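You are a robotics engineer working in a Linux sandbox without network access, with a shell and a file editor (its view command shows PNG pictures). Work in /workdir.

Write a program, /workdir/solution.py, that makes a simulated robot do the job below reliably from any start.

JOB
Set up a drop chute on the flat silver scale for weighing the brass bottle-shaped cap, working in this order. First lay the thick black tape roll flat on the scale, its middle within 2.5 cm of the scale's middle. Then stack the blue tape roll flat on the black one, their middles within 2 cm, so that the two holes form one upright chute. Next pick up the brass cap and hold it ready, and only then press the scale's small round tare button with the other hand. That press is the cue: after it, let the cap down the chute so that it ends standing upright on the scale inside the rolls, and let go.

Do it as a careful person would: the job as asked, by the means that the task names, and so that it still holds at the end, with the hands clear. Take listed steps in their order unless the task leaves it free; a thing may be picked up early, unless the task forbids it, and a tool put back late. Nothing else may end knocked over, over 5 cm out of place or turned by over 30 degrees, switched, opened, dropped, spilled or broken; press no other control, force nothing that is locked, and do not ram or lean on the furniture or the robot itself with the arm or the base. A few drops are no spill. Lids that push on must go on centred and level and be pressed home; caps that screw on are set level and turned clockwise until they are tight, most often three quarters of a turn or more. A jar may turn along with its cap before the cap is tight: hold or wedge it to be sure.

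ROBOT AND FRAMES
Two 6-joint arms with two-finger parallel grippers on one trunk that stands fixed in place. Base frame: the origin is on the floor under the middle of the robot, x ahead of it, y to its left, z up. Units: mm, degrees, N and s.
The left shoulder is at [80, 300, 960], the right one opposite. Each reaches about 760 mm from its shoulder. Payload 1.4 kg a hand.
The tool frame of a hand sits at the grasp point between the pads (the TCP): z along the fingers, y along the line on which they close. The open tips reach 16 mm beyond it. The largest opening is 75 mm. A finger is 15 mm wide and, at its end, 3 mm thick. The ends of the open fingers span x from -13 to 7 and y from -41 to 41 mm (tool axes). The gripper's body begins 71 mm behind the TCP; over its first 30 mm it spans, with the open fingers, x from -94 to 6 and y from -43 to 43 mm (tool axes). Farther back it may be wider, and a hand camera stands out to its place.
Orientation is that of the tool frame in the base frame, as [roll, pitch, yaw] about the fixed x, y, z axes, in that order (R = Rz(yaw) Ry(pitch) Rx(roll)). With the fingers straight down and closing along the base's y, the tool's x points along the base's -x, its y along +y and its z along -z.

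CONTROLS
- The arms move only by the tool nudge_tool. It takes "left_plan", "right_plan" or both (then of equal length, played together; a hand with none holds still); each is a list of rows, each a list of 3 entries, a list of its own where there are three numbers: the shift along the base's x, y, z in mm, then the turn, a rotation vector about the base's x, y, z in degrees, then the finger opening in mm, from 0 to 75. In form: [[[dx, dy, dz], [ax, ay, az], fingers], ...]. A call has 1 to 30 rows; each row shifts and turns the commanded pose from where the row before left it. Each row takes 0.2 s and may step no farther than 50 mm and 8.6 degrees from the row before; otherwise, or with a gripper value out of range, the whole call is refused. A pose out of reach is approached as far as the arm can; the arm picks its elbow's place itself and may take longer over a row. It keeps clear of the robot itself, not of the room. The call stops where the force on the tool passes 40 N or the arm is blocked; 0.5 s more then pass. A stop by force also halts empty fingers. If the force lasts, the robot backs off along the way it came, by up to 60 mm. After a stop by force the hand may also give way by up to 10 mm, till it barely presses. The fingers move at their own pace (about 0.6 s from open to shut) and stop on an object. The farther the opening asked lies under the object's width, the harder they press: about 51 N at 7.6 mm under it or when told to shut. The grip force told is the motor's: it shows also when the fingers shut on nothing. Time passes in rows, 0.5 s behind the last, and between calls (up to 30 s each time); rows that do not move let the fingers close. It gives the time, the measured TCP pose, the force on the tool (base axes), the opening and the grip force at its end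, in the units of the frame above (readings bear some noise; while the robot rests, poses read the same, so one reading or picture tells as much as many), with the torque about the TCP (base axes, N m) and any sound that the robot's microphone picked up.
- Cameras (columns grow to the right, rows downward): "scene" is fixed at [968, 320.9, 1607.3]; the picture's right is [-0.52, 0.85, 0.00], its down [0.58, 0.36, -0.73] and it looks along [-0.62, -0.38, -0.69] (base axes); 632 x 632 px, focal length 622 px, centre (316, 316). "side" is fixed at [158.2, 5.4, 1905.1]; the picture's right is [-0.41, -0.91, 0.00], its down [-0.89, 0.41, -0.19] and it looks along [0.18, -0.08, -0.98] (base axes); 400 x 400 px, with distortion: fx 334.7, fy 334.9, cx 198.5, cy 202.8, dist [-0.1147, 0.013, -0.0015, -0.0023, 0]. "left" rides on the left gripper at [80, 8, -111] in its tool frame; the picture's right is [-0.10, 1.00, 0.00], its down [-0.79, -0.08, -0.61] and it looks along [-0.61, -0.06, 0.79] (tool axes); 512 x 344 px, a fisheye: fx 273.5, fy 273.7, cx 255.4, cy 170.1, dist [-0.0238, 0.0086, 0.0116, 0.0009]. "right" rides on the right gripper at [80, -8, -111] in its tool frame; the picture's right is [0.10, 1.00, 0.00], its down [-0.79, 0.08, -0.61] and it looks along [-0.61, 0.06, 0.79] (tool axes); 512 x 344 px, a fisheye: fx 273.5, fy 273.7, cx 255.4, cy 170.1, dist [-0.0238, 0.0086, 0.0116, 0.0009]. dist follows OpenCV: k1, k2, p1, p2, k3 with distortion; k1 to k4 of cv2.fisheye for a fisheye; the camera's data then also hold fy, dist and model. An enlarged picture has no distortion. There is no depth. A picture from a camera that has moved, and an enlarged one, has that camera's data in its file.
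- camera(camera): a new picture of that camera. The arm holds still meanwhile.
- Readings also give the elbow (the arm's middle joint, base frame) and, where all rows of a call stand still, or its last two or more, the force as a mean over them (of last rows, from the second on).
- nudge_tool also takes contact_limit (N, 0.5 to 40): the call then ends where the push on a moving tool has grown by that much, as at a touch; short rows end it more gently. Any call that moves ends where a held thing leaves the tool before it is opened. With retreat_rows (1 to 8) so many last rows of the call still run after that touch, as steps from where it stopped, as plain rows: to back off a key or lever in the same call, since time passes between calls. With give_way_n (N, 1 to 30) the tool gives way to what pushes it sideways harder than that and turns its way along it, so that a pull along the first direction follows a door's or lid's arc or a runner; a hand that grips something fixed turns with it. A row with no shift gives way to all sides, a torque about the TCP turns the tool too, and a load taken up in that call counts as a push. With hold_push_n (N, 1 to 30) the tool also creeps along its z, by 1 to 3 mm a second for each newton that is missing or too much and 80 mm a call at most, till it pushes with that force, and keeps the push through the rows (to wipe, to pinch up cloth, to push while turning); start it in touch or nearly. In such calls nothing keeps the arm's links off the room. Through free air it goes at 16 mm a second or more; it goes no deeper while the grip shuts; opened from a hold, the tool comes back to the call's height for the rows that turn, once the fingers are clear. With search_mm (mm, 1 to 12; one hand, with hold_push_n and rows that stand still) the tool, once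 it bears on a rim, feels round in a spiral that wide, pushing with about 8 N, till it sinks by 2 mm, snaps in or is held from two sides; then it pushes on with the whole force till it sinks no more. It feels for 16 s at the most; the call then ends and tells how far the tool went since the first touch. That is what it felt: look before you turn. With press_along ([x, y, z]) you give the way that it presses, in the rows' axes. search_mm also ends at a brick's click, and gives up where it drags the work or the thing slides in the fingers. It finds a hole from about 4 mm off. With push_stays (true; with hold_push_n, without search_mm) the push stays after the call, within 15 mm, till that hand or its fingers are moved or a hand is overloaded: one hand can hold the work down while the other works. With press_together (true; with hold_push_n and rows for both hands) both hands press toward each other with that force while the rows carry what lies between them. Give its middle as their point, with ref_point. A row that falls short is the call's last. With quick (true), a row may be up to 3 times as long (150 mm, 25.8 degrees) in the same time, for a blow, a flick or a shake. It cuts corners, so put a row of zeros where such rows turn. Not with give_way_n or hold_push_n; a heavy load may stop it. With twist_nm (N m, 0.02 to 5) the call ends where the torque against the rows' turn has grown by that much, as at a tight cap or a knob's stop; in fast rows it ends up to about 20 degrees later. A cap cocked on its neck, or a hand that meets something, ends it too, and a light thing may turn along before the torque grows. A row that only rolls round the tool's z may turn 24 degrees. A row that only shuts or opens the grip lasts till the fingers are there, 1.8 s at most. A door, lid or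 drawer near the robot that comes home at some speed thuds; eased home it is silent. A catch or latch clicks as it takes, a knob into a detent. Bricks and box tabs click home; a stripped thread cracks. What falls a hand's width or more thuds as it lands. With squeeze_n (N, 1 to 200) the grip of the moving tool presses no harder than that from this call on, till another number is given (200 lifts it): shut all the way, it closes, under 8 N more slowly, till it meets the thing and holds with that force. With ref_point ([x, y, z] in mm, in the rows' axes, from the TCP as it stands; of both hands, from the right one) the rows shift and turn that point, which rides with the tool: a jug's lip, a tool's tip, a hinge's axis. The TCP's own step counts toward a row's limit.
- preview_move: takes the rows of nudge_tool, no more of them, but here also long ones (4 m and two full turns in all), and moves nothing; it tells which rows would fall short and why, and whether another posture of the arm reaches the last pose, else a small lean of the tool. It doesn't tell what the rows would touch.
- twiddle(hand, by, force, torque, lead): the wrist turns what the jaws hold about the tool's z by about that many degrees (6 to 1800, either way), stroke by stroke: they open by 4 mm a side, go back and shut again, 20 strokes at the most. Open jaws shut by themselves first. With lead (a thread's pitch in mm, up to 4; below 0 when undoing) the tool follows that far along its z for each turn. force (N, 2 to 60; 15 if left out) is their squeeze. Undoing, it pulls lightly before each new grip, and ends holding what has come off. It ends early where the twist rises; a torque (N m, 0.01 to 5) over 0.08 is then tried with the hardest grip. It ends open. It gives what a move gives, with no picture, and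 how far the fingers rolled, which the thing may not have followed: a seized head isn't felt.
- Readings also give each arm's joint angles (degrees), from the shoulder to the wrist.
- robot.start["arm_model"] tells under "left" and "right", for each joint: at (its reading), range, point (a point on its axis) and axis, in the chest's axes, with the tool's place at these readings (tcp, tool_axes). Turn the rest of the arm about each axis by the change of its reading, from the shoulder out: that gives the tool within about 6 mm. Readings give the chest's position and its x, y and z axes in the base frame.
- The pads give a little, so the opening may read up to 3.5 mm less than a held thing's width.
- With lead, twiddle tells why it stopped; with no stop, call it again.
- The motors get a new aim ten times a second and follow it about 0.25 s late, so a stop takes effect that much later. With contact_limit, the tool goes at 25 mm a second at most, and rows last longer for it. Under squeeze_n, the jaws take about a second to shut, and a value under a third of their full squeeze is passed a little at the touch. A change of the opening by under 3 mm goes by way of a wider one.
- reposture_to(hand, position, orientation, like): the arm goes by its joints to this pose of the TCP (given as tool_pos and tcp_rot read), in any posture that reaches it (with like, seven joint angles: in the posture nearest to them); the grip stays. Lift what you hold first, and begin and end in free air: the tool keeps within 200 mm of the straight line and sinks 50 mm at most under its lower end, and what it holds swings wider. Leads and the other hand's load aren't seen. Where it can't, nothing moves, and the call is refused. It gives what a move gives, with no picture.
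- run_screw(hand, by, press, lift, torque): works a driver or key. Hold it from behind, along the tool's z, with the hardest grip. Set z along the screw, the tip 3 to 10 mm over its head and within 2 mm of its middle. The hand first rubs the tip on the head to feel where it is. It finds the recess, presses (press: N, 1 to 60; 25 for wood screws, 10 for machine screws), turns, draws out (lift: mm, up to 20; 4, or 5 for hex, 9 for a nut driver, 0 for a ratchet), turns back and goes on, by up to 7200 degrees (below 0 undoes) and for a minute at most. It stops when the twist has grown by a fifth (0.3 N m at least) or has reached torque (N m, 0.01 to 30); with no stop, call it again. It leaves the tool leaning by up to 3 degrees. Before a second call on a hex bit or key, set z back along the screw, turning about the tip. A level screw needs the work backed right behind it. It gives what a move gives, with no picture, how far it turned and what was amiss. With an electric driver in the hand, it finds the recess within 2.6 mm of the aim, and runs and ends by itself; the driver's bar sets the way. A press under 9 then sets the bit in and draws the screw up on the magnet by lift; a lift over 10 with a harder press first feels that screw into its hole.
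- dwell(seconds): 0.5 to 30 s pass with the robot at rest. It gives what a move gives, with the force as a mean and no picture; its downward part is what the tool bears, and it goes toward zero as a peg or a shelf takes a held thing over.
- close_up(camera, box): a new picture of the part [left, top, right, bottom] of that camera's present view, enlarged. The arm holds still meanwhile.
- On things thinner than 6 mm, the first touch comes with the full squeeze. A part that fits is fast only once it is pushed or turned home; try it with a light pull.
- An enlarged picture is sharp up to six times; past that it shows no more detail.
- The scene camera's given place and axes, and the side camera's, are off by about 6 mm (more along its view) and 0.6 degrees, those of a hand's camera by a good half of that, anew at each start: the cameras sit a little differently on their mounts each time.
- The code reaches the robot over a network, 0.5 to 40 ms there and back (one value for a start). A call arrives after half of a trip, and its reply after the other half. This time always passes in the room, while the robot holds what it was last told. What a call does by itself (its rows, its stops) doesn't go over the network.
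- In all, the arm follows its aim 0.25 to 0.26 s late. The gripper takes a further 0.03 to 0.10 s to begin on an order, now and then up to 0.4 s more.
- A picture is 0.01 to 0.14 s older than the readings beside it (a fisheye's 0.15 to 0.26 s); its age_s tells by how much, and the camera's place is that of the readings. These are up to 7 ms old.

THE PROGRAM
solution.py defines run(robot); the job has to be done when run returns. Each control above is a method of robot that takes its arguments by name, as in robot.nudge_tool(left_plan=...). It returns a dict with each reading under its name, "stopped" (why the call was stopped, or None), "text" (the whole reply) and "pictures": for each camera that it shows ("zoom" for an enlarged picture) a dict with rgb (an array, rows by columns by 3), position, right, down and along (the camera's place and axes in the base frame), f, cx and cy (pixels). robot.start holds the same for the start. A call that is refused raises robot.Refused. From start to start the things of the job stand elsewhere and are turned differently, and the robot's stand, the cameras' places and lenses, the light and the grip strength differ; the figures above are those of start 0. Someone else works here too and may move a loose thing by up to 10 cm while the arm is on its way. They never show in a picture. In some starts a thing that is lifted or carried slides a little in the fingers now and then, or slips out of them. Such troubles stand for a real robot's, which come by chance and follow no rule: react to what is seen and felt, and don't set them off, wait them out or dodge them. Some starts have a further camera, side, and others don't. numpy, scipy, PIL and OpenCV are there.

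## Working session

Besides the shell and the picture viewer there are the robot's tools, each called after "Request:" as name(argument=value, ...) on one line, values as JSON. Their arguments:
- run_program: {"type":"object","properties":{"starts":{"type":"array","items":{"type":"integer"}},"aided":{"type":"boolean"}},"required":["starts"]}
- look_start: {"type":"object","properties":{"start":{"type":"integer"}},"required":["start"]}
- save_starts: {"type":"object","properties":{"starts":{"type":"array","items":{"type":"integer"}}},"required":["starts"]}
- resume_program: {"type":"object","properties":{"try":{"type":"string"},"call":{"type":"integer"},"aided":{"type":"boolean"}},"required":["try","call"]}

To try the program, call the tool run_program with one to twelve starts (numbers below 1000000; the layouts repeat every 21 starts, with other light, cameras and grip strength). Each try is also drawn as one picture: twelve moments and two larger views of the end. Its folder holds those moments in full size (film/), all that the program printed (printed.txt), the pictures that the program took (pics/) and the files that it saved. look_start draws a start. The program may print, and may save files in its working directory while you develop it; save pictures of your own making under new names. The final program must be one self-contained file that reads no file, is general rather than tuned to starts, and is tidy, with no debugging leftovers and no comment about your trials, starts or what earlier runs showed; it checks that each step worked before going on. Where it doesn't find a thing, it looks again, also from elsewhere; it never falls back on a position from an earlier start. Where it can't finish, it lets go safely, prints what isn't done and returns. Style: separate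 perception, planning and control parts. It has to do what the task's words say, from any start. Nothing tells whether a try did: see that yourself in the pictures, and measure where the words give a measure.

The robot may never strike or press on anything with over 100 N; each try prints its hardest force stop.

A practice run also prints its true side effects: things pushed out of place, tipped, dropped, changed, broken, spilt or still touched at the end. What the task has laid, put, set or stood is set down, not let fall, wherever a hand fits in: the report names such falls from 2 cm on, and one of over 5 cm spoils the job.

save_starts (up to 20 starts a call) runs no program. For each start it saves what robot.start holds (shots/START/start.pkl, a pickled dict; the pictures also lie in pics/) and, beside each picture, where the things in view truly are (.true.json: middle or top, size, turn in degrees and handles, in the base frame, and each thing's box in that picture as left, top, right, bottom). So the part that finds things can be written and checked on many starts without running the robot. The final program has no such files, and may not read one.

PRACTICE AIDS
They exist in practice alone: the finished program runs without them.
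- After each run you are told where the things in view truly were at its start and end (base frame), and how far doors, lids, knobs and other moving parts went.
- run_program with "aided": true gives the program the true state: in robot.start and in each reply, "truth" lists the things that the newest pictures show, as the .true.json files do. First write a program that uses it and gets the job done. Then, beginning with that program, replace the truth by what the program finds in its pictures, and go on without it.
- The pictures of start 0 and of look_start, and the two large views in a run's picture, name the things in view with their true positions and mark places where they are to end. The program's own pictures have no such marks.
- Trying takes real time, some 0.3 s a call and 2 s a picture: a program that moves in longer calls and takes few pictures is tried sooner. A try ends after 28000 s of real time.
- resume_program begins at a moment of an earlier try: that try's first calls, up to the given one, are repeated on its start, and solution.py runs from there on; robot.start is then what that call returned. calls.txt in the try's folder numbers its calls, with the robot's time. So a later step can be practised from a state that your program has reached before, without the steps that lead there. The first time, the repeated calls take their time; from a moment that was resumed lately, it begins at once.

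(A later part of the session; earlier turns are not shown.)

```bash
cd /workdir; cat src/a_geometry.py src/b_perception.py
```

```text
"""Build a drop chute of two tape rolls on a scale, tare it, and lower the brass cap into it.

Units are mm and degrees, in the robot's base frame.  The parts, in order:
geometry (frames, shapes), perception (pictures to poses), planning (poses to
grasps and paths), control (paths to moves), and the job itself.
"""
import contextlib
import copy
import itertools

import cv2
import numpy as np
from scipy.spatial import cKDTree
from scipy.spatial.transform import Rotation

# =============================================================================
# Geometry
# =============================================================================

BENCH_Z = 900.0
UP = np.array([0.0, 0.0, 1.0])


def unit(v):
    return v / (np.linalg.norm(v, axis=-1, keepdims=True) + 1e-12)


def turn(rotvec):
    """Rotation matrix of a rotation vector in degrees."""
    return cv2.Rodrigues(np.radians(np.asarray(rotvec, float)))[0]


def turn_between(start, end):
    """Rotation vector (degrees, base axes) that takes one attitude to another."""
    return Rotation.from_matrix(end @ start.T).as_rotvec(degrees=True)


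def bearing(v):
    return np.degrees(np.arctan2(v[1], v[0]))


def heading(angle):
    a = np.radians(angle)
    return np.stack([np.cos(a), np.sin(a), 0.0 * a], -1)


class Pose:
    """A rigid placement: position p and attitude R."""

    def __init__(self, p, R=None):
        self.p = np.array(p, float)
        self.R = np.eye(3) if R is None else np.array(R, float)

    def __matmul__(self, other):
        return Pose(self.R @ other.p + self.p, self.R @ other.R)

    def inverse(self):
        return Pose(-self.R.T @ self.p, self.R.T)

    def to_world(self, points):
        return np.asarray(points, float) @ self.R.T + self.p

    def to_local(self, points):
        return (np.asarray(points, float) - self.p) @ self.R

    def moved(self, shift, rotvec=(0, 0, 0)):
        """Shifted, and turned about its own origin, in base axes."""
        return Pose(self.p + shift, turn(rotvec) @ self.R)

    def offset_to(self, other):
        """The six numbers (shift, turn) for which self.moved(...) gives other."""
        return np.r_[other.p - self.p, turn_between(self.R, other.R)]

    @property
    def lean(self):
        """Angle between the own z axis and the vertical."""
        return np.degrees(np.arccos(np.clip(self.R[2, 2], -1, 1)))


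def spread(level, upright, lean, spin):
    """Covariance of a pose's six numbers from its deviations in shift (mm) and turn (degrees)."""
    return np.diag(np.square([level, level, upright, lean, lean, spin], dtype=float))


def slab_distance(across, z, low, high):
    """Signed distance to an upright prism, from the signed distance to its footprint."""
    along = np.maximum(low - z, z - high)
    return (np.hypot(np.maximum(across, 0), np.maximum(along, 0))
            + np.minimum(np.maximum(across, along), 0))


def rectangle_distance(points, half, corner):
    d = np.abs(points[..., :2]) - np.asarray(half) + corner
    return np.linalg.norm(np.maximum(d, 0), axis=-1) + np.minimum(d.max(-1), 0) - corner


# An edge probe is a row of nine numbers: a point of a visible edge, the edge's direction
# (the inner side lies to its left, seen from the camera), and the colour that the inner
# side has more of (zeros if any contrast will do).
ANY = (0.0, 0.0, 0.0)
RED = (1.0, 0.0, 0.0)
NOT_RED = (-1.0, 0.0, 0.0)
DARK = (-0.6, -0.6, -0.6)
BLUE = (-0.8, -0.2, 1.0)
YELLOW = (0.8, 0.4, -1.2)
GREEN = (-0.8, 1.2, -0.4)


def probes(points, directions, colour):
    return np.c_[points, unit(directions), np.tile(colour, (len(points), 1))]


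def arc_probes(radius, z, colour, count, start=0.0, span=360.0, centre=(0.0, 0.0)):
    angles = start + span * (np.arange(count) + 0.5) / count
    return probes(radius * heading(angles) + [*centre, z], heading(angles + 90), colour)


def rim_probes(radius, z, outward, eye, colour, count):
    """The part of a round end face's rim that stands against the background; outward is +1 on top."""
    far = (eye[2] - z) * outward > 0
    rows = arc_probes(radius, z, colour, count, bearing(eye) + 180 * far - 72, 144)
    return rows * np.repeat([1, np.sign(eye[2] - z), 1], 3)


def line_probes(a, b, colour, count):
    a, b = np.asarray(a, float), np.asarray(b, float)
    steps = (np.arange(count)[:, None] + 0.5) / count
    return probes(a + steps * (b - a), np.tile(b - a, (count, 1)), colour)


def rectangle_probes(centre, half, corner, colour, spacing):
    rows = []
    for k in range(4):
        out, along = heading(90.0 * k), heading(90.0 * k + 90)
        middle = np.asarray(centre) + out * half[k % 2]
        length = half[1 - k % 2] - max(corner, 1.5)
        rows.append(line_probes(middle - along * length, middle + along * length, colour,
                                int(2 * length / spacing)))
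        if corner:
            hub = middle + along * length - out * corner
            rows.append(arc_probes(corner, centre[2], colour, 3, 90 * k, 90, hub[:2]))
    return np.vstack(rows)


def flank_probes(profile, eye, colour, spacing):
    """The two flanks of a solid of revolution, given as (radius, z) points going up."""
    rows = []
    for (r0, z0), (r1, z1) in zip(profile, profile[1:]):
        count = int(np.hypot(r1 - r0, z1 - z0) / spacing + 0.5)
        slope = (r1 - r0) / (z1 - z0 + 1e-6)
        grazing = (r0 + slope * (eye[2] - z0)) / np.hypot(*eye[:2])
        if count and abs(grazing) < 0.95:
            for side in (1, -1):
                out = heading(bearing(eye) + side * np.degrees(np.arccos(grazing)))
                ends = [r0 * out + z0 * UP, r1 * out + z1 * UP][::side]
                rows.append(line_probes(*ends, colour, count))
    return np.vstack(rows) if rows else np.zeros((0, 9))


def ring_points(radius, z, count):
    return radius * heading(np.arange(count) * 360.0 / count) + z * UP


def box_points(xs, ys, zs, spacing):
    """Points on the faces of a box with the given extents."""
    axes = [np.linspace(a, b, int(np.ceil(abs(b - a) / spacing)) + 1) for a, b in (xs, ys, zs)]
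    grid = np.stack(np.meshgrid(*axes), -1).reshape(-1, 3)
    return grid[((grid == grid.min(0)) | (grid == grid.max(0))).any(1)]


# Every shape has a name, a height and a size (the radius of a ball that holds it), a signed
# distance, its edge probes, and a patch of surface whose warmth, (red - blue) / (red + blue),
# must lie in a given range.  An eye is a camera's place in the shape's own frame.

class Roll:
    """A tape roll on a tan card core.  Its origin is the middle of its underside."""
    HOLE, CORE = 38.0, 41.0
    hides_itself = True

    def __init__(self, name, radius, height, colour, warmth):
        self.name, self.radius, self.height, self.colour = name, radius, height, colour
        self.size = np.hypot(radius, height / 2)
        self.warmth = warmth
        self.hull = np.vstack([ring_points(r, z, 32) for r, z in
                               [(radius, 0), (radius, height / 2), (radius, height), (48, 0), (self.HOLE, 0)]])

    def distance(self, points):
        r = np.hypot(points[..., 0], points[..., 1])
        return slab_distance(np.maximum(r - self.radius, self.HOLE - r), points[..., 2], 0, self.height)

    def patch(self, eye):
        wall = arc_probes(self.radius, self.height / 2, ANY, 14, bearing(eye) - 65, 130)[:, :3]
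        steep = eye[2] - self.height > 0.5 * np.hypot(*eye[:2])
        return np.vstack([wall, ring_points(49, self.height, 24)]) if steep else wall

    def edges(self, eye):
        top = self.height
        rows = [rim_probes(self.radius, top, 1, eye, self.colour, 20),
                rim_probes(self.radius, 0, -1, eye, self.colour, 18),
                flank_probes([(self.radius, 0), (self.radius, top)], eye, self.colour, top / 8)]
        if eye[2] - top > 0.13 * np.hypot(*eye[:2]):
            rows += [arc_probes(self.CORE, top, RED, 72), arc_probes(self.HOLE, top, NOT_RED, 48),
                     arc_probes(self.radius, top, ANY, 16, bearing(eye) - 70, 140)]
        return np.vstack(rows)


class Scale:
    """The flat scale.  Its display and tare button lie at the end towards its own -y."""
    name, height, size, hides_itself = "scale", 18.0, 135.0, False
    HALF, CORNER = (84.5, 109.5), 20.0
    DISPLAY, DISPLAY_HALF = np.array([0.0, -86.0, 18.0]), (30.0, 12.0)
    BUTTON, BUTTON_RADIUS = np.array([56.0, -86.0, 21.0]), 9.0
    warmth = (-0.3, 0.4)
    hull = box_points((-80, 80), (-105, 105), (0, 18), 30)

    def patch(self, eye):
        return ring_points(78, self.height, 24)

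    def distance(self, points):
        return slab_distance(rectangle_distance(points, self.HALF, self.CORNER), points[..., 2], 0, self.height)

    def outline(self, eye):
        return rectangle_probes((0, 0, self.height), self.HALF, self.CORNER, ANY, 9)

    def marks(self, eye):
        near, centre = bearing(eye - self.BUTTON), self.BUTTON[:2]
        return np.vstack([
            rectangle_probes(self.DISPLAY, self.DISPLAY_HALF, 0, ANY, 3.5),
            arc_probes(self.BUTTON_RADIUS, self.height + 0.3, DARK, 12, near - 90, 180, centre),
            arc_probes(self.BUTTON_RADIUS - 0.3, self.height + 2.0, DARK, 12, near + 90, 180, centre)])

    def edges(self, eye):
        return np.vstack([self.outline(eye), self.marks(eye)])


class Cap:
    """The brass bottle-shaped cap.  Its origin is the middle of its foot."""
    name, height, radius, size, hides_itself = "brass cap", 78.0, 18.3, 43.0, True
    NECK, NECK_MIDDLE = 7.0, 73.0 * UP
    PROFILE = [(18.4, 0), (18.4, 10), (18.0, 48), (17.2, 53), (14.8, 58), (10.2, 62), (9.8, 65),
               (7.0, 65.1), (7.0, 78)]
    warmth = (0.25, 1.0)
    hull = np.vstack([ring_points(r, z, 16) for r, z in
                      [(9, 0), (18.4, 0), (18.4, 12), (18.3, 24), (18.2, 36), (18, 48), (14.8, 58), (7, 78)]])

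    def distance(self, points):
        r, z = np.hypot(points[..., 0], points[..., 1]), points[..., 2]
        return np.min([slab_distance(r - 18.3, z, 0, 52), slab_distance(r - 14.8, z, 52, 58),
                       slab_distance(r - 10.0, z, 58, 65), slab_distance(r - self.NECK, z, 65, 78)], 0)

    def patch(self, eye):
        return np.outer(np.linspace(12, 75, 16), UP)

    def edges(self, eye):
        return np.vstack([flank_probes(self.PROFILE, eye, YELLOW, 2.5),
                          rim_probes(18.4, 0, -1, eye, YELLOW, 14),
                          rim_probes(self.NECK, self.height, 1, eye, YELLOW, 10)])


class StartButton:
    """A yellow box with a green mushroom button: never to be touched."""
    name, height, size, hides_itself = "start button", 75.0, 62.0, True
    HALF, BOX_TOP, KNOB, KNOB_Z = 34.7, 44.0, 27.0, 60.5
    warmth = (0.25, 1.0)
    hull = box_points((-HALF, HALF), (-HALF, HALF), (0, BOX_TOP), 35)

    def patch(self, eye):
        return arc_probes(34, 20, ANY, 14, bearing(eye) - 60, 120)[:, :3]

    def distance(self, points):
        r, z = np.hypot(points[..., 0], points[..., 1]), points[..., 2]
        return np.min([slab_distance(rectangle_distance(points, (self.HALF,) * 2, 1), z, 0, self.BOX_TOP),
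                       slab_distance(r - self.KNOB, z, self.KNOB_Z - 4, self.KNOB_Z + 2),
                       slab_distance(r - 0.6 * self.KNOB, z, self.BOX_TOP, self.height - 1)], 0)

    def edges(self, eye):
        rows = [arc_probes(self.KNOB, self.KNOB_Z - 2, GREEN, 16, bearing(eye) - 100, 200)]
        facing = [eye @ heading(90.0 * k) > self.HALF for k in range(4)]
        for k in range(4):
            out, along = heading(90.0 * k) * self.HALF, heading(90.0 * k + 90) * self.HALF
            level = (0 if facing[k] else self.BOX_TOP) * UP
            rows.append(line_probes(out - along + level, out + along + level, YELLOW, 10))
            if facing[k] != facing[(k + 1) % 4]:
                ends = [out + along, out + along + self.BOX_TOP * UP]
                rows.append(line_probes(*(ends if facing[k] else ends[::-1]), YELLOW, 8))
        return np.vstack(rows)


BLACK_ROLL = Roll("black roll", 57.5, 48.0, ANY, (-0.25, 0.25))
BLUE_ROLL = Roll("blue roll", 56.0, 25.0, BLUE, (-1.0, -0.25))
SCALE, CAP = Scale(), Cap()
LOOSE = (BLUE_ROLL, BLACK_ROLL, CAP, SCALE)
FIXTURES = (StartButton(), StartButton())


class Thing:
    """A shape at a pose."""

    def __init__(self, shape, pose):
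        self.shape, self.pose = shape, pose

    def moved(self, shift, rotvec=(0, 0, 0)):
        return Thing(self.shape, self.pose.moved(shift, rotvec))

    def distance(self, points):
        return self.shape.distance(self.pose.to_local(points))

    @property
    def hull(self):
        return self.pose.to_world(self.shape.hull)

    @property
    def middle(self):
        return self.pose.to_world(UP * self.shape.height / 2)

    @property
    def top(self):
        return self.pose.to_world(UP * self.shape.height)


class Hand:
    """The gripper at one opening, in its tool frame.

    A finger is a wedge: flat on the camera's side (x = FACE), flaring out behind.  Whenever
    the hand leans forward, the corner TIP is the fingers' lowest point.  PINCH is the middle
    of the pads' ends.
    """
    name, height, size, hides_itself = "fingers", 0.0, 70.0, False
    warmth = (-1.0, 1.0)
    FACE, PARTS = 6.5, 7
    TIP, PINCH = np.array([FACE, 0.0, 15.5]), np.array([0.0, 0.0, 11.0])
    # Cross sections of a finger: z, x of its back edge, and y of its two sides beyond half the opening.
    SECTIONS = np.array([(-71, -94, 2.5, 24), (-57, -92, 2.5, 24), (-48, -64, 2.0, 22.5), (-36, -46, 1.5, 17.5),
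                         (-20, -32, 0.2, 10.6), (-11, -24.5, -0.2, 7), (4, -12, -0.7, 4.4), (15.5, -4.5, -0.1, 2.2)])
    BODY = box_points((-94, 6), (-43, 43), (-101, -71), 15)
    WRIST = box_points((-74, -14), (-30, 30), (-200, -101), 25)
    CAMERA = np.vstack([box_points((-14, 76), (-9, 9), (-127, -116), 18),
                        box_points((-11, 11), (-19, 19), (-11, 11), 13) @ turn([0, 37.6, 0]) + [87, 0, -121]])

    def __init__(self, opening):
        self.opening = opening

    def finger(self, side, zs):
        """The four corners of a finger's cross sections: pad front, pad back, outer back, outer front."""
        zs = np.asarray(zs, float)
        back, pad, outer = (np.interp(zs, self.SECTIONS[:, 0], self.SECTIONS[:, k]) for k in (1, 2, 3))
        front, pad, outer = np.full_like(zs, self.FACE), *(side * (self.opening / 2 + y) for y in (pad, outer))
        return np.stack([np.c_[x, y, zs] for x, y in [(front, pad), (back, pad), (back, outer), (front, outer)]])

    def patch(self, eye):
        return self.finger(1, [-30, -20])[3]

    def finger_points(self):
        zs = np.r_[np.linspace(15.5, -30, 14), np.linspace(-36, -71, 6)]
        return np.vstack([self.finger(side, zs).reshape(-1, 3) for side in (1, -1)])

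    def convex_parts(self):
        fingers = [self.finger(side, np.linspace(a, b, 4)).reshape(-1, 3) for side in (1, -1)
                   for a, b in [(15.5, -11), (-11, -45), (-45, -71)]]
< truncated lines 360-422 >
...um("kij,kij->k", attitude, R) > 2.9)

    def yielding(self, q, point):
        """How far the soft joints' aim must lie beyond the hand to press a point straight down by 1 N."""
        _, _, points, axes = self.forward(q)
        torques = np.cross(axes, point - points) @ -UP / 1000
        return self.pose(q).offset_to(self.pose(q + np.degrees(torques / self.STIFFNESS)))

    def slack(self, q):
        """Degrees to the nearest joint limit; an almost straight elbow counts as a limit."""
        slack = np.minimum(q - self.limits[:, 0], self.limits[:, 1] - q).min(-1)
        return np.minimum(slack, (q[..., 2] - 12) / 2)


def attitude(azimuth, tilt):
    """Tool attitude with level fingers that lean by tilt from straight down towards azimuth."""
    return (axis_turns(UP, np.asarray(azimuth, float)) @ axis_turns(np.array([0, -1.0, 0]), np.asarray(tilt, float))
            @ np.diag([-1.0, 1.0, -1.0]))


# =============================================================================
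# Perception
# =============================================================================

TILE = 80.0
BENCH_TILES = np.array([(x, y, 0.0) for x in np.arange(320, 881, TILE) for y in np.arange(-640, 641, TILE)])


class View:
    """One picture with its camera.  The camera's pose may be replaced by a better one."""

    def __init__(self, picture):
        self.rgb = np.asarray(picture["rgb"], np.float32) / 255
        self.pose = self.told = Pose(picture["position"], Rotation.from_matrix(
            np.c_[picture["right"], picture["down"], picture["along"]]).as_matrix())
        self.focal = np.array([picture["f"], picture.get("fy", picture["f"])])
        self.centre = np.array([picture["cx"], picture["cy"]]) - 0.5
        self.model, self.dist = picture.get("model"), picture.get("dist")
        self.size = np.array(self.rgb.shape[1::-1])
        self.hidden = np.zeros(self.rgb.shape[:2], np.uint8)
        self._blurred = {}

    def at(self, pose):
        view = copy.copy(self)
        view.pose = pose
        return view

    def project(self, points):
        x, y, z = np.moveaxis(self.pose.to_local(points), -1, 0)
        if self.model == "fisheye":
            r = np.hypot(x, y) + 1e-9
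            angle = np.minimum(np.arctan2(r, z), 1.4)
            gain = angle * np.polyval([*self.dist[::-1], 1], angle ** 2) / r
            a, b = x * gain, y * gain
        else:
            a, b = np.clip(np.stack([x, y]) / np.maximum(z, 1.0), -5, 5)
            if self.model:
                k1, k2, p1, p2, k3 = self.dist
                r2 = np.minimum(a * a + b * b, 1.5)
                gain = np.polyval([k3, k2, k1, 1], r2)
                a, b = (a * gain + 2 * p1 * a * b + p2 * (r2 + 2 * a * a),
                        b * gain + 2 * p2 * a * b + p1 * (r2 + 2 * b * b))
        return np.stack([a, b], -1) * self.focal + self.centre

    def blurred(self, sigma):
        if sigma not in self._blurred:
            self._blurred[sigma] = cv2.GaussianBlur(self.rgb, (0, 0), sigma)
        return self._blurred[sigma]

    def shows(self, pixels, border=3):
        """Which pixels lie in the picture and are not covered by the robot."""
        inside = ((pixels >= border) & (pixels <= self.size - 1 - border)).all(-1)
        u, v = np.moveaxis(np.clip(pixels, 0, self.size - 1).astype(int), -1, 0)
        return inside & (self.hidden[v, u] == 0)

    def hide(self, parts, margin):
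        """Mark the picture as covered by these convex clouds of points, and by a margin (mm) more."""
        for points in parts:
            points = points[self.pose.to_local(points)[:, 2] > 10]
            if len(points) > 2:
                hull = cv2.convexHull(np.round(self.project(points)).astype(np.int32))
                farthest = points[np.linalg.norm(points - self.pose.p, axis=1).argmax()]
                cv2.fillConvexPoly(self.hidden, hull, 1)
                cv2.polylines(self.hidden, [hull], True, 1, int(2 * margin * self.pixels_per_mm(farthest)) + 2)

    def pixels_per_mm(self, point):
        return np.linalg.norm(self.project(point + self.pose.R[:, 0]) - self.project(point))


def sample(image, pixels):
    """Bilinear samples of an image at an array of pixels with two or more leading axes."""
    grid = pixels.reshape(pixels.shape[0], -1, 2).astype(np.float32)
    values = cv2.remap(image, grid, None, cv2.INTER_LINEAR, borderMode=cv2.BORDER_REPLICATE)
    return values.reshape(pixels.shape[:-1] + image.shape[2:])


def blocks(thing, points, eye):
    """For each point, whether the thing stands between it and the eye."""
    ways, lengths = unit(eye - points), np.linalg.norm(eye - points, axis=1)
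    nearest = ((thing.middle - points) * ways).sum(1)
    near = np.linalg.norm(points + nearest[:, None] * ways - thing.middle, axis=1) < thing.shape.size
    first = np.maximum(nearest - thing.shape.size, 2.0)[near]
    last = np.minimum(nearest + thing.shape.size, lengths)[near]
    steps = first[:, None] + (last - first)[:, None] * np.linspace(0, 1, 24) ** 1.4
    inside = thing.distance(points[near, None] + steps[..., None] * ways[near, None]) < -0.7
    near[near] = inside.any(1) & (last > first)
    return near


class Edges:
    """The edge probes of a thing that a view should show, with their places in the picture."""

    def __init__(self, view, thing, others=(), part=None):
        eye = thing.pose.to_local(view.pose.p)
        rows = (part or thing.shape.edges)(eye)
        if thing.shape.hides_itself:
            rows = rows[~blocks(thing, thing.pose.to_world(rows[:, :3]), view.pose.p)]
        points = thing.pose.to_world(rows[:, :3])
        pixels = view.project(points)
        seen = view.shows(pixels)
        for other in others:
            seen &= ~blocks(other, points, view.pose.p)
            if {type(thing.shape), type(other.shape)} == {Cap, StartButton}:        # yellow against yellow
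                rows[blocks(other, points + 900 * unit(points - view.pose.p), view.pose.p), 6:] = ANY
        self.share = seen.sum() / max(len(seen), 1)
        self.points, self.pixels, self.colours = points[seen], pixels[seen], rows[seen, 6:]
        self.along = unit(view.project(self.points + rows[seen, 3:6] @ thing.pose.R.T) - self.pixels)
        self.inward = self.along[:, ::-1] * [1, -1]
        self.enough = self.share >= 0.2 and len(self.points) >= 16

    def contrast(self, step):
        """Strength of each probe's edge, from the colour step across it (probes on axis -2)."""
        signed = (step * self.colours).sum(-1)
        return np.where(self.colours.any(1), signed, 0.6 * np.linalg.norm(step, axis=-1))

    def match(self, view, reach, grain):
        """For each probe: how far inward the picture's edge lies (in grains of pixels), and its weight."""
        offsets = np.arange(-reach - 1.5, reach + 1.51, 0.5)
        grid = self.pixels + grain * (offsets[:, None, None, None] * self.inward
                                      + np.array([-1.5, 0, 1.5])[:, None, None] * self.along)
        profile = sample(view.blurred(0.7 * round(grain)), grid).mean(1)
        strength = self.contrast(profile[4:] - profile[:-4])
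        offsets = offsets[2:-2]
        peaks = (strength[1:-1] >= strength[:-2]) & (strength[1:-1] > strength[2:])
        merit = np.sqrt(np.maximum(strength[1:-1], 0)) * np.exp(-(offsets[1:-1, None] / reach) ** 2) * peaks
        best, probe = merit.argmax(0) + 1, np.arange(len(self.points))
        before, peak, after = (strength[best + k, probe] for k in (-1, 0, 1))
        shift = 0.25 * (after - before) / np.maximum(2 * peak - before - after, 1e-6)
        weight = np.clip((peak - 0.012) / 0.05, 0, 1) * (merit.max(0) > 0)
        return offsets[best] + np.clip(shift, -0.5, 0.5), weight

    def slopes(self, view):
        """How each probe's pixel moves per mm along the base axes: probes by 3 by 2."""
        return view.project(self.points[:, None] + np.eye(3)) - self.pixels[:, None]

    def scores(self, view, shifts, grain):
        """How well the outline suits the picture, blurred to a grain, after each shift (mm)."""
        pixels = self.pixels + np.einsum("sk,nkp->snp", shifts, self.slopes(view))
        image, gap = view.blurred(0.7 * grain), grain * self.inward
        strength = self.contrast(sample(image, pixels + gap) - sample(image, pixels - gap))
        shown = view.shows(pixels)
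        return (np.tanh(strength / 0.06) * shown).sum(1) / (shown.sum(1) + 0.25 * len(self.points) / self.share)


def has_its_colour(view, thing, others):
    points = thing.pose.to_world(thing.shape.patch(thing.pose.to_local(view.pose.p)))
    pixels = view.project(points)
    shown = view.shows(pixels)
    for other in others:
        shown &= ~blocks(other, points, view.pose.p)
    red, _, blue = sample(view.blurred(0.7), pixels[None])[0].T
    warmth = (red - blue) / (red + blue + 0.04)
    low, high = thing.shape.warmth
    return shown.sum() < 4 or np.mean(((warmth > low) & (warmth < high))[shown]) > 0.45


class Sighting:
    """A thing moved until its edges lie on a picture's.

    The thing's expected pose has the given covariance; the fit begins at the shift seed.
    share tells how much of its edges is in view, support how much of that the picture bears out.
    About an offset from the fitted pose the picture tells: rows @ offset = misses, give or take one.
    """

    def __init__(self, view, expected, covariance, others, seed=(0, 0, 0)):
        self.thing, self.support, self.share = expected, 0.0, 0.0
        offset = covariance[:, :3] @ np.linalg.solve(covariance[:3, :3], seed)
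        firmness = np.linalg.inv(covariance)
        grain = max(1.0, 0.6 * view.pixels_per_mm(expected.middle))
        for span in (5.0, 3.8, 2.8, 2.1, 1.7, 1.5):
            self.thing = expected.moved(offset[:3], offset[3:])
            edges = Edges(view, self.thing, others)
            if not edges.enough:
                return
            misses, weights = edges.match(view, span + 1, grain)
            pull = np.einsum("nkp,np->nk", edges.slopes(view), edges.inward) / grain
            rows = np.c_[pull, np.radians(np.cross(edges.points - self.thing.pose.p, pull))]
            step = np.zeros(6)
            for tolerance in np.geomspace(span, max(0.8, span / 4), 4):
                trust = 0.5 * np.sqrt(weights) / (1 + ((misses - rows @ step) / tolerance) ** 2)
                weighted = rows * trust[:, None]
                step = np.linalg.solve(weighted.T @ weighted + firmness,
                                       weighted.T @ (trust * misses) - firmness @ offset)
            offset = offset + step
        packed = np.linalg.qr(np.c_[weighted, trust * misses], mode="r")[:6]
        self.rows, self.misses, self.share = packed[:, :6], packed[:, 6], edges.share
        if has_its_colour(view, self.thing, others):
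            self.support = float(np.mean(weights * (np.abs(misses - rows @ step) < 1.15)))

    @property
    def merit(self):
        """The support, marked down where little of the thing is in view."""
        return self.support * min(self.share / 0.7, 1.0)


def square_grid(half, step):
    line = np.arange(-np.ceil(half / step), np.ceil(half / step) + 1) * step
    return np.stack(np.meshgrid(line, line), -1).reshape(-1, 2)


def slide(view, thing, reach, others):
    """Slide a thing across the line of sight by up to reach (mm); give the shift that suits best."""
    scale = view.pixels_per_mm(thing.middle)
    grain = float(np.clip(round(max(1.3, reach / 20) * scale), 1, 8))
    sight = unit(thing.middle - view.pose.p)
    across = unit(np.cross(sight, view.pose.R[:, 1]))
    shifts = square_grid(reach, max(grain / scale, reach / 20)) @ [across, np.cross(sight, across)]
    best = (-np.inf, np.zeros(3))
    for farther in (-0.4 * reach, 0.0, 0.4 * reach):
        edges = Edges(view, thing.moved(farther * sight), others)
        if edges.enough:
            scores = edges.scores(view, shifts, grain) - 0.04 * ((shifts ** 2).sum(1) + farther ** 2) / reach ** 2
            if scores.max() > best[0]:
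                best = (scores.max(), shifts[scores.argmax()] + farther * sight)
    return best[1]


def track(view, expected, covariance, others):
    """The best sighting of a thing near where it is expected; None if that place doesn't show."""
    edges = Edges(view, expected, others)
    if not edges.enough:
        return None
    close = Sighting(view, expected, covariance + spread(1.5, 1.5, 0.8, 0.8), others)
    if close.support > 0.8 or edges.share < 0.35:
        return close
    reach = min(20 + 2.5 * np.sqrt(np.linalg.eigvalsh(covariance[:3, :3])[-1]), 90)
    wide = Sighting(view, expected, covariance + spread(8, 8, 3, 3), others, slide(view, expected, reach, others))
    return wide if wide.support > close.support + 0.1 else close


def sweep(view, stances, others, places):
    """Try a thing around each place of the bench in each stance (at x = y = 0); give the best fits."""
    shape = stances[0].shape
    step = 5.0 if shape is SCALE else 3.2
    shifts = square_grid(TILE / 2, step) @ np.eye(2, 3)
    found = []
    for place in places:
        if view.shows(view.project(shifts[::20] + place + (BENCH_Z + shape.height / 2) * UP)).any():
            grain = float(np.clip(round(1.2 * step * view.pixels_per_mm(place + BENCH_Z * UP)) / 2, 1, 8))
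            for thing in (stance.moved(place) for stance in stances):
                edges = Edges(view, thing, (), getattr(shape, "outline", None))
                if edges.enough:
                    scores = edges.scores(view, shifts, grain)
                    found.append((scores.max(), thing.moved(shifts[scores.argmax()])))
    best = []
    for _, thing in sorted(found, key=lambda entry: -entry[0]):
        if (len(best) < 6 and all(np.linalg.norm(thing.middle - other.middle) > 12 for other in best)
                and all(other.distance(thing.middle) > 0 for other in others)
                and has_its_colour(view, thing, others) and Edges(view, thing, others).share > 0.35):
            best.append(thing)
    return best


def search(view, stances, others, near=None):
    """The poses in which a picture may show a thing: anywhere on the bench, or only near a point."""
    places = BENCH_TILES
    if near is not None:
        places = places[np.linalg.norm((places - near)[:, :2], axis=1) < 210]
    candidates = sweep(view, stances, others, places)
    if stances[0].shape is SCALE:
        candidates += [thing.moved(0, 180 * UP) for thing in candidates]
    sightings = [Sighting(view, thing, spread(8, 5, 1, 6), others) for thing in candidates]
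    return [sighting.thing for sighting in sightings if sighting.merit > 0.4]


def agreement(views, thing, others):
    """How far these views together speak for (above 0) or against a thing's being about here."""
    sightings = [track(view, thing, spread(5, 3, 2, 3), others) for view in views]
    return sum((sighting.support - 0.4) * max(sighting.share, 0.3) for sighting in sightings if sighting)
```

```bash
cd /workdir; sed -n 355,425p src/a_geometry.py; cat src/c_world.py
```

```text
        return np.vstack([self.finger(side, zs).reshape(-1, 3) for side in (1, -1)])

    def convex_parts(self):
        fingers = [self.finger(side, np.linspace(a, b, 4)).reshape(-1, 3) for side in (1, -1)
                   for a, b in [(15.5, -11), (-11, -45), (-45, -71)]]
        return fingers + [self.BODY, self.WRIST]

    def edges(self, eye):
        """The fingers' outline as the hand's own camera sees it."""
        rows = []
        for side in (1, -1):
            pad_front, pad_back, _, outer = self.finger(side, [-46, -36, -20, -11, 4, 15.5])
            lines = [(outer[k], outer[k + 1], count) for k, count in enumerate([5, 8, 5, 8, 6])]
            lines.append((outer[5], pad_front[5], 6))
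            if self.opening > 40:
                lines += [(pad_back[k + 1], pad_back[k], count) for k, count in [(2, 5), (3, 8), (4, 6)]]
            rows += [line_probes(*(a, b)[::side], DARK, count) for a, b, count in lines]
        return np.vstack(rows)


def axis_turns(axis, angles):
    """Rotation matrices about one axis for an array of angles."""
    k = np.cross(np.eye(3), axis)
    a = np.radians(angles)[..., None, None]
    return np.eye(3) + np.sin(a) * k + (1 - np.cos(a)) * (k @ k)


class Chain:
    """Kinematics of one arm as its readings tell it.  All methods take stacks of postures."""
    JOINTS = [0, 1, 3, 4, 5, 6]
    STIFFNESS = np.array([110.0, 110.0, 110.0, 14.0, 14.0, 14.0])       # N m per radian
    GIRTH = box_points((-32, 32), (-32, 32), (-32, 32), 64)

    def __init__(self, model, chest):
        self.at, self.limits = (np.array(model[key])[self.JOINTS] for key in ("at", "range"))
        self.points = chest.to_world(np.array(model["point"])[self.JOINTS])
        self.axes = unit(np.array(model["axis"])[self.JOINTS]) @ chest.R.T
        self.tool = chest @ Pose(model["tcp"], Rotation.from_matrix(np.transpose(model["tool_axes"])).as_matrix())
        self.shoulder = self.points[0]

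    def forward(self, q):
        """Tool positions and attitudes, and the joints' points and axes."""
        R, shift = np.broadcast_to(np.eye(3), q.shape[:-1] + (3, 3)), np.zeros(q.shape[:-1] + (3,))
        points, axes = [], []
        for k, (point, axis) in enumerate(zip(self.points, self.axes)):
            points.append(R @ point + shift)
            axes.append(R @ axis)
            R = R @ axis_turns(axis, q[..., k] - self.at[k])
            shift = points[-1] - R @ point
        return R @ self.tool.p + shift, R @ self.tool.R, np.stack(points, -2), np.stack(axes, -2)

    def pose(self, q):
        return Pose(*self.forward(q)[:2])

    def inverse(self, p, R):
        """Elbow-up postures for a stack of tool poses, and whether each pose was reached."""
        q = np.tile([0.0, 25.0, 75.0, 55.0, 90.0, 0.0], (len(p), 1))
        q[:, 0] = bearing((p - 150 * R[:, :, 2] - self.shoulder).T) * self.axes[0, 2]
        for _ in range(14):
            now, attitude, points, axes = self.forward(q)
            twist = 0.5 * np.cross(attitude, R, axis=1).sum(2)
            miss = np.c_[p - now, 200 * twist]
            slope = np.concatenate([np.cross(axes, now[:, None] - points), 200 * axes], 2)
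            step = np.degrees(np.linalg.solve(slope @ slope.transpose(0, 2, 1) + 30 * np.eye(6),
                                              slope @ miss[:, :, None])[:, :, 0])
            q += step * np.minimum(1, 25 / (np.abs(step).max(1, keepdims=True) + 1e-9))
            q[:, 2] = np.maximum(q[:, 2], 4.0)
        return q, (np.linalg.norm(miss, axis=1) < 0.5) & (np.einsum("kij,kij->k", attitude, R) > 2.9)

    def yielding(self, q, point):
        """How far the soft joints' aim must lie beyond the hand to press a point straight down by 1 N."""
SIDES = {"left": 1, "right": -1}
OTHER = {"left": "right", "right": "left"}
FIXED_CAMERAS = ("scene", "side")
SEEN = 0.5          # least support for a thing to count as seen where it is expected
SURE = 0.65         # least support for it to count as seen elsewhere


def gradient(function, at, indices):
    """Derivative of a pose (as shift and turn) with respect to some of its arguments."""
    here, slopes = function(at), np.zeros((6, len(at)))
    for k in indices:
        nudged = at.copy()
        nudged[k] += 0.01
        slopes[:, k] = here.offset_to(function(nudged)) / 0.01
    return slopes


class World:
    """One Gaussian estimate of the cameras' and arms' errors and of where the things are.

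    An arm's error is an offset of each joint (zeroed at its rest pose), a shift at either end, a
    play that changes as it moves, and the seat of its camera.  A thing's pose is kept in the
    base frame, or in the tool frame of the hand that holds it.  Things are known by their shapes.
    """
    REST = Pose([306.0, 300.0, 885.0], attitude(0, 0))
    ARM_ERRORS = ("joints", "ends", "play")
    PLAY = spread(0.9, 1.0, 0.3, 0.3)
    MODEL_ERROR = spread(0.3, 0.3, 0.3, 0.2)

    def __init__(self, start):
        self.mean, self.covariance, self.blocks = np.zeros(0), np.zeros((0, 0)), {}
        self.reading = start
        self.origins, self.holders, self.last_seen = {}, {}, {}
        chest = Pose(start["chest position"], np.transpose(start["chest axes"]))
        self.chains = {side: Chain(start["arm_model"][side], chest) for side in SIDES}
        self.rests = {side: self.chains[side].inverse((self.REST.p * [1, sign, 1])[None], self.REST.R[None])[0][0]
                      for side, sign in SIDES.items()}
        for camera in FIXED_CAMERAS:
            self.reset(camera, spread(6, 10, 0.6, 0.6))
        for side in SIDES:
            self.reset((side, "joints"), np.diag(np.square([1.2, 1.2, 1.2, 3.0, 3.0, 3.0])))
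            self.reset((side, "ends"), np.diag(np.square([4.0, 4.0, 4.0, 2.0, 2.0, 2.0])))
            self.reset((side, "play"), self.PLAY)
            self.reset(side, spread(2.5, 2.5, 0.4, 0.4))

    # ---- the estimate's bookkeeping

    def reset(self, key, covariance):
        """Begin a block of the estimate anew, at zero."""
        if key not in self.blocks:
            self.blocks[key] = len(self.mean) + np.arange(len(covariance))
            self.mean, self.covariance = (np.pad(a, (0, len(covariance))) for a in (self.mean, self.covariance))
        self.mean[self.blocks[key]] = 0
        self.fade(key, 0.0, covariance)

    def fade(self, key, keep, covariance):
        """Keep a share of what is known about a block, and add doubt."""
        block = self.blocks[key]
        self.mean[block] *= keep
        self.covariance[block] *= keep
        self.covariance[:, block] *= keep
        self.covariance[np.ix_(block, block)] += covariance

    def part(self, key, state=None):
        return (self.mean if state is None else state)[self.blocks[key]]

    def depends_on(self, key):
        """The entries of the estimate on which the pose of a camera or a thing depends."""
        side = key if key in SIDES else self.holders.get(key)
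        keys = [key] + ([(side, part) for part in self.ARM_ERRORS] if side else [])
        return {index for key in keys for index in self.blocks[key]}

    # ---- arms

    def note(self, reading):
        """Take in new readings; tell how far the hands have moved since the last."""
        before = {side: self.tool_reading(side) for side in SIDES}
        self.reading = reading
        ways = {side: np.linalg.norm(before[side].offset_to(self.tool_reading(side)) * [1, 1, 1, 4, 4, 4])
                for side in SIDES}
        for side, way in ways.items():
            keep = np.exp(-way / 200)
            self.fade((side, "play"), keep, (1 - keep ** 2) * self.PLAY)
            if self.load(side):
                self.fade(self.load(side), 1.0, (1 - keep) * spread(2, 2, 3, 3))
        return max(ways.values())

    def tool_reading(self, side):
        angles = self.reading[f"{side}_tcp_rot"]
        return Pose(self.reading[f"{side}_tool_pos"], Rotation.from_euler("xyz", angles, degrees=True).as_matrix())

    def posture(self, side):
        return np.array(self.reading[f"{side}_joint angles"])[Chain.JOINTS]

    def opening(self, side):
        return self.reading[f"{side}_width"]

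    def tool(self, side, state=None):
        """Where the hand truly is."""
        joints, ends, play = (self.part((side, part), state) for part in self.ARM_ERRORS)
        q, rest, read = self.posture(side), self.rests[side], self.tool_reading(side)
        p, R = self.chains[side].forward(np.array([q + joints, q, rest + joints, rest]))[:2]
        tool = Pose(read.p + p[0] - p[1] - p[2] + p[3] + ends[:3], R[0] @ R[1].T @ read.R)
        return tool.moved(play[:3], play[3:]) @ Pose(ends[3:])

    def postures_for(self, side, tools):
        """The joint readings at which the hand truly has these poses, and whether each is reached."""
        joints, ends, play = (self.part((side, part)) for part in self.ARM_ERRORS)
        chain, rest = self.chains[side], self.rests[side]
        shift = ends[:3] + play[:3] - chain.pose(rest + joints).p + chain.pose(rest).p
        q, reached = chain.inverse(np.array([tool.to_world(-ends[3:]) for tool in tools]) - shift,
                                   turn(-play[3:]) @ np.array([tool.R for tool in tools]))
        return q - joints, reached

    def outline_parts(self, side, tool=None):
        """Convex clouds of points that cover an arm, its hand first: as it is, or with the hand at tool."""
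        q = self.postures_for(side, [tool])[0][0] if tool else self.posture(side)
        hand, tool = Hand(self.opening(side)), tool or self.tool(side)
        joints = self.chains[side].forward(q)[2]
        links = [np.vstack([a + Chain.GIRTH, b + Chain.GIRTH]) for a, b in zip(joints[1:], joints[2:])]
        return [tool.to_world(part) for part in (*hand.convex_parts(), hand.CAMERA)] + links

    # ---- things

    def knows(self, shape):
        return shape in self.origins

    def pose(self, shape, state=None):
        offset = self.part(shape, state)
        pose = self.origins[shape].moved(offset[:3], offset[3:])
        return self.tool(self.holders[shape], state) @ pose if self.holders[shape] else pose

    def thing(self, shape):
        return Thing(shape, self.pose(shape))

    def things(self, but=()):
        return [self.thing(shape) for shape in self.origins if shape not in but]

    def load(self, side):
        """The shape that a hand holds, or None."""
        return next((shape for shape in self.origins if self.holders[shape] == side), None)

    def put(self, thing, covariance):
        """Take a thing to lie here, whatever was thought before."""
        self.origins[thing.shape], self.holders[thing.shape] = thing.pose, None
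        self.reset(thing.shape, covariance)

    @staticmethod
    def gaps(clouds, things):
        """For each cloud of points, its distance from the bench and these things."""
        return np.min([clouds[..., 2] - BENCH_Z] + [thing.distance(clouds) for thing in things], 0).min(1)

    def rested(self, thing, eye):
        """A thing seen from an eye, shifted along the line of sight to where it rests on something."""
        others, sight = self.things(), unit(thing.middle - eye)
        depths = np.arange(-40.0, 41.0)
        gaps = self.gaps(thing.hull + depths[:, None, None] * sight, others)
        thing = thing.moved(depths[np.argmin(np.abs(gaps) + 0.05 * np.abs(depths))] * sight)
        levels = [BENCH_Z] + [other.top[2] for other in others if other.distance(thing.hull).min() < 5]
        level = min(levels, key=lambda level: abs(level - thing.pose.p[2]))
        if thing.pose.lean < 5 and abs(level - thing.pose.p[2]) < 8:
            return Thing(thing.shape, Pose([*thing.pose.p[:2], level], turn(bearing(thing.pose.R[:, 0]) * UP)))
        return thing

    def height_above_ground(self, shape):
        """How far a thing can sink before it meets the bench or another thing."""
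        hulls = self.thing(shape).hull - np.arange(400.0)[:, None, None] * UP
        return float(np.argmax(self.gaps(hulls, self.things(but=[shape])) < 0.5))

    def forget(self, shape):
        if self.knows(shape):
            self.last_seen[shape] = self.thing(shape).middle
            del self.origins[shape]

    def take(self, shape, side):
        """A thing goes with this hand from now on."""
        def in_hand(state):
            return self.tool(side, state).inverse() @ self.pose(shape, state)

        change = np.eye(len(self.mean))
        change[self.blocks[shape]] = gradient(in_hand, self.mean, self.depends_on(shape) | self.depends_on(side))
        self.origins[shape], self.holders[shape] = in_hand(self.mean), side
        self.mean[self.blocks[shape]] = 0
        self.covariance = change @ self.covariance @ change.T
        self.fade(shape, 1.0, spread(2, 2, 2, 2))
        self.fade((side, "play"), 1.0, spread(1, 2, 0.5, 0.1))

    def regrip(self, thing):
        """A held thing has shifted between the pads to this pose."""
        self.origins[thing.shape] = self.tool(self.holders[thing.shape]).inverse() @ thing.pose
        self.reset(thing.shape, spread(3, 3, 4, 4))

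    # ---- pictures

    def camera(self, camera, told, state=None):
        """Where a camera truly is, given where it is told to be."""
        offset = self.part(camera, state)
        if camera in SIDES:
            seat = self.tool_reading(camera).inverse() @ told
            return self.tool(camera, state) @ seat.moved(offset[:3], offset[3:])
        return told.moved(offset[:3], offset[3:])

    def view(self, camera, picture):
        """A picture from the camera's true place, with the robot masked."""
        view = View(picture)
        view = view.at(self.camera(camera, view.told))
        for side in SIDES:
            parts = self.outline_parts(side)
            view.hide(parts[:Hand.PARTS] if side == camera else parts, 2.5 if side == camera else 10)
        return view

    def as_seen(self, camera, view, pose):
        """A pose that depends on the estimate, as it appears in a view whose camera is taken as given."""
        return lambda state: view.pose @ self.camera(camera, view.told, state).inverse() @ pose(state)

    def weigh(self, sighting, seen, indices):
        """Correct the estimate by a sighting, unless the two are at odds; tell which."""
        state, rows = self.mean, sighting.rows
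        for _ in range(2):
            slopes = rows @ gradient(seen, state, indices)
            miss = (sighting.misses - rows @ sighting.thing.pose.offset_to(seen(state))
                    + slopes @ (state - self.mean))
            noise = slopes @ self.covariance @ slopes.T + rows @ self.MODEL_ERROR @ rows.T + np.eye(6)
            gain = np.linalg.solve(noise, slopes @ self.covariance).T
            state = self.mean + gain @ miss
        if miss @ np.linalg.solve(noise, miss) > 35:
            return False
        self.mean, self.covariance = state, self.covariance - gain @ noise @ gain.T
        return True

    def sight(self, camera, view, shape):
        """Look for a thing near its expected place and learn from it.

        Gives its support: 0 if it isn't there, and None if the picture cannot tell.
        """
        view = view.at(self.camera(camera, view.told))
        seen = self.as_seen(camera, view, lambda state: self.pose(shape, state))
        indices = self.depends_on(camera) | self.depends_on(shape)
        slopes = gradient(seen, self.mean, indices)
        thing, others = self.thing(shape), self.things(but=[shape])
        sighting = track(view, thing, slopes @ self.covariance @ slopes.T, others)
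        if sighting is None:
            return None
        if sighting.support >= (SEEN if sighting.share > 0.45 else SURE):
            if self.weigh(sighting, seen, indices):
                return sighting.support
            large = shape.size * view.pixels_per_mm(thing.middle) > 50
            if sighting.merit > SURE and large and shape in LOOSE:
                self.fade(shape, 1.0, spread(6, 6, 8, 8) if self.holders[shape] else spread(20, 0.3, 0.2, 4))
                if self.weigh(sighting, seen, indices):
                    return sighting.support
        return 0.0 if Edges(view, thing, others).share > 0.45 else None

    def sight_swung(self, side, picture):
        """Look for a hand's load at all angles to which it may have swung between the pads."""
        shape, view = self.load(side), self.view(side, picture)
        thing, tool, others = self.thing(shape), self.tool(side), self.things(but=[shape])
        pinch = Pose(tool.to_world(Hand.PINCH))
        swings = [pinch.moved(0, angle * tool.R[:, 1]) @ pinch.inverse() for angle in range(-96, 97, 8)]
        sightings = [Sighting(view, Thing(shape, swing @ thing.pose), spread(4, 4, 4, 4), others)
                     for swing in swings]
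        best = max(sightings, key=lambda sighting: sighting.merit)
        if best.merit < SEEN:
            return False
        self.regrip(best.thing)
        return bool(self.sight(side, view, shape))

    def sight_fingers(self, side, picture):
        """Learn how a hand's camera sits from where it sees the fingers."""
        view = View(picture)
        view = view.at(self.camera(side, view.told))
        seen = self.as_seen(side, view, lambda state: self.tool(side, state))
        slopes = gradient(seen, self.mean, self.blocks[side])
        fingers = Thing(Hand(self.opening(side)), self.tool(side))
        sighting = track(view, fingers, slopes @ self.covariance @ slopes.T, [])
        if sighting and sighting.support >= SEEN:
            self.weigh(sighting, seen, self.blocks[side])

    def observe(self, camera, picture):
        """Learn from a picture; give the support of each thing whose place it shows."""
        def prominence(shape):
            thing = self.thing(shape)
            return Edges(view, thing, self.things(but=[shape])).share ** 2 * view.pixels_per_mm(thing.middle)

        view = self.view(camera, picture)
        supports = {shape: self.sight(camera, view, shape) for shape in sorted(self.origins, key=prominence)[::-1]}
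        return {shape: support for shape, support in supports.items() if support is not None}
```

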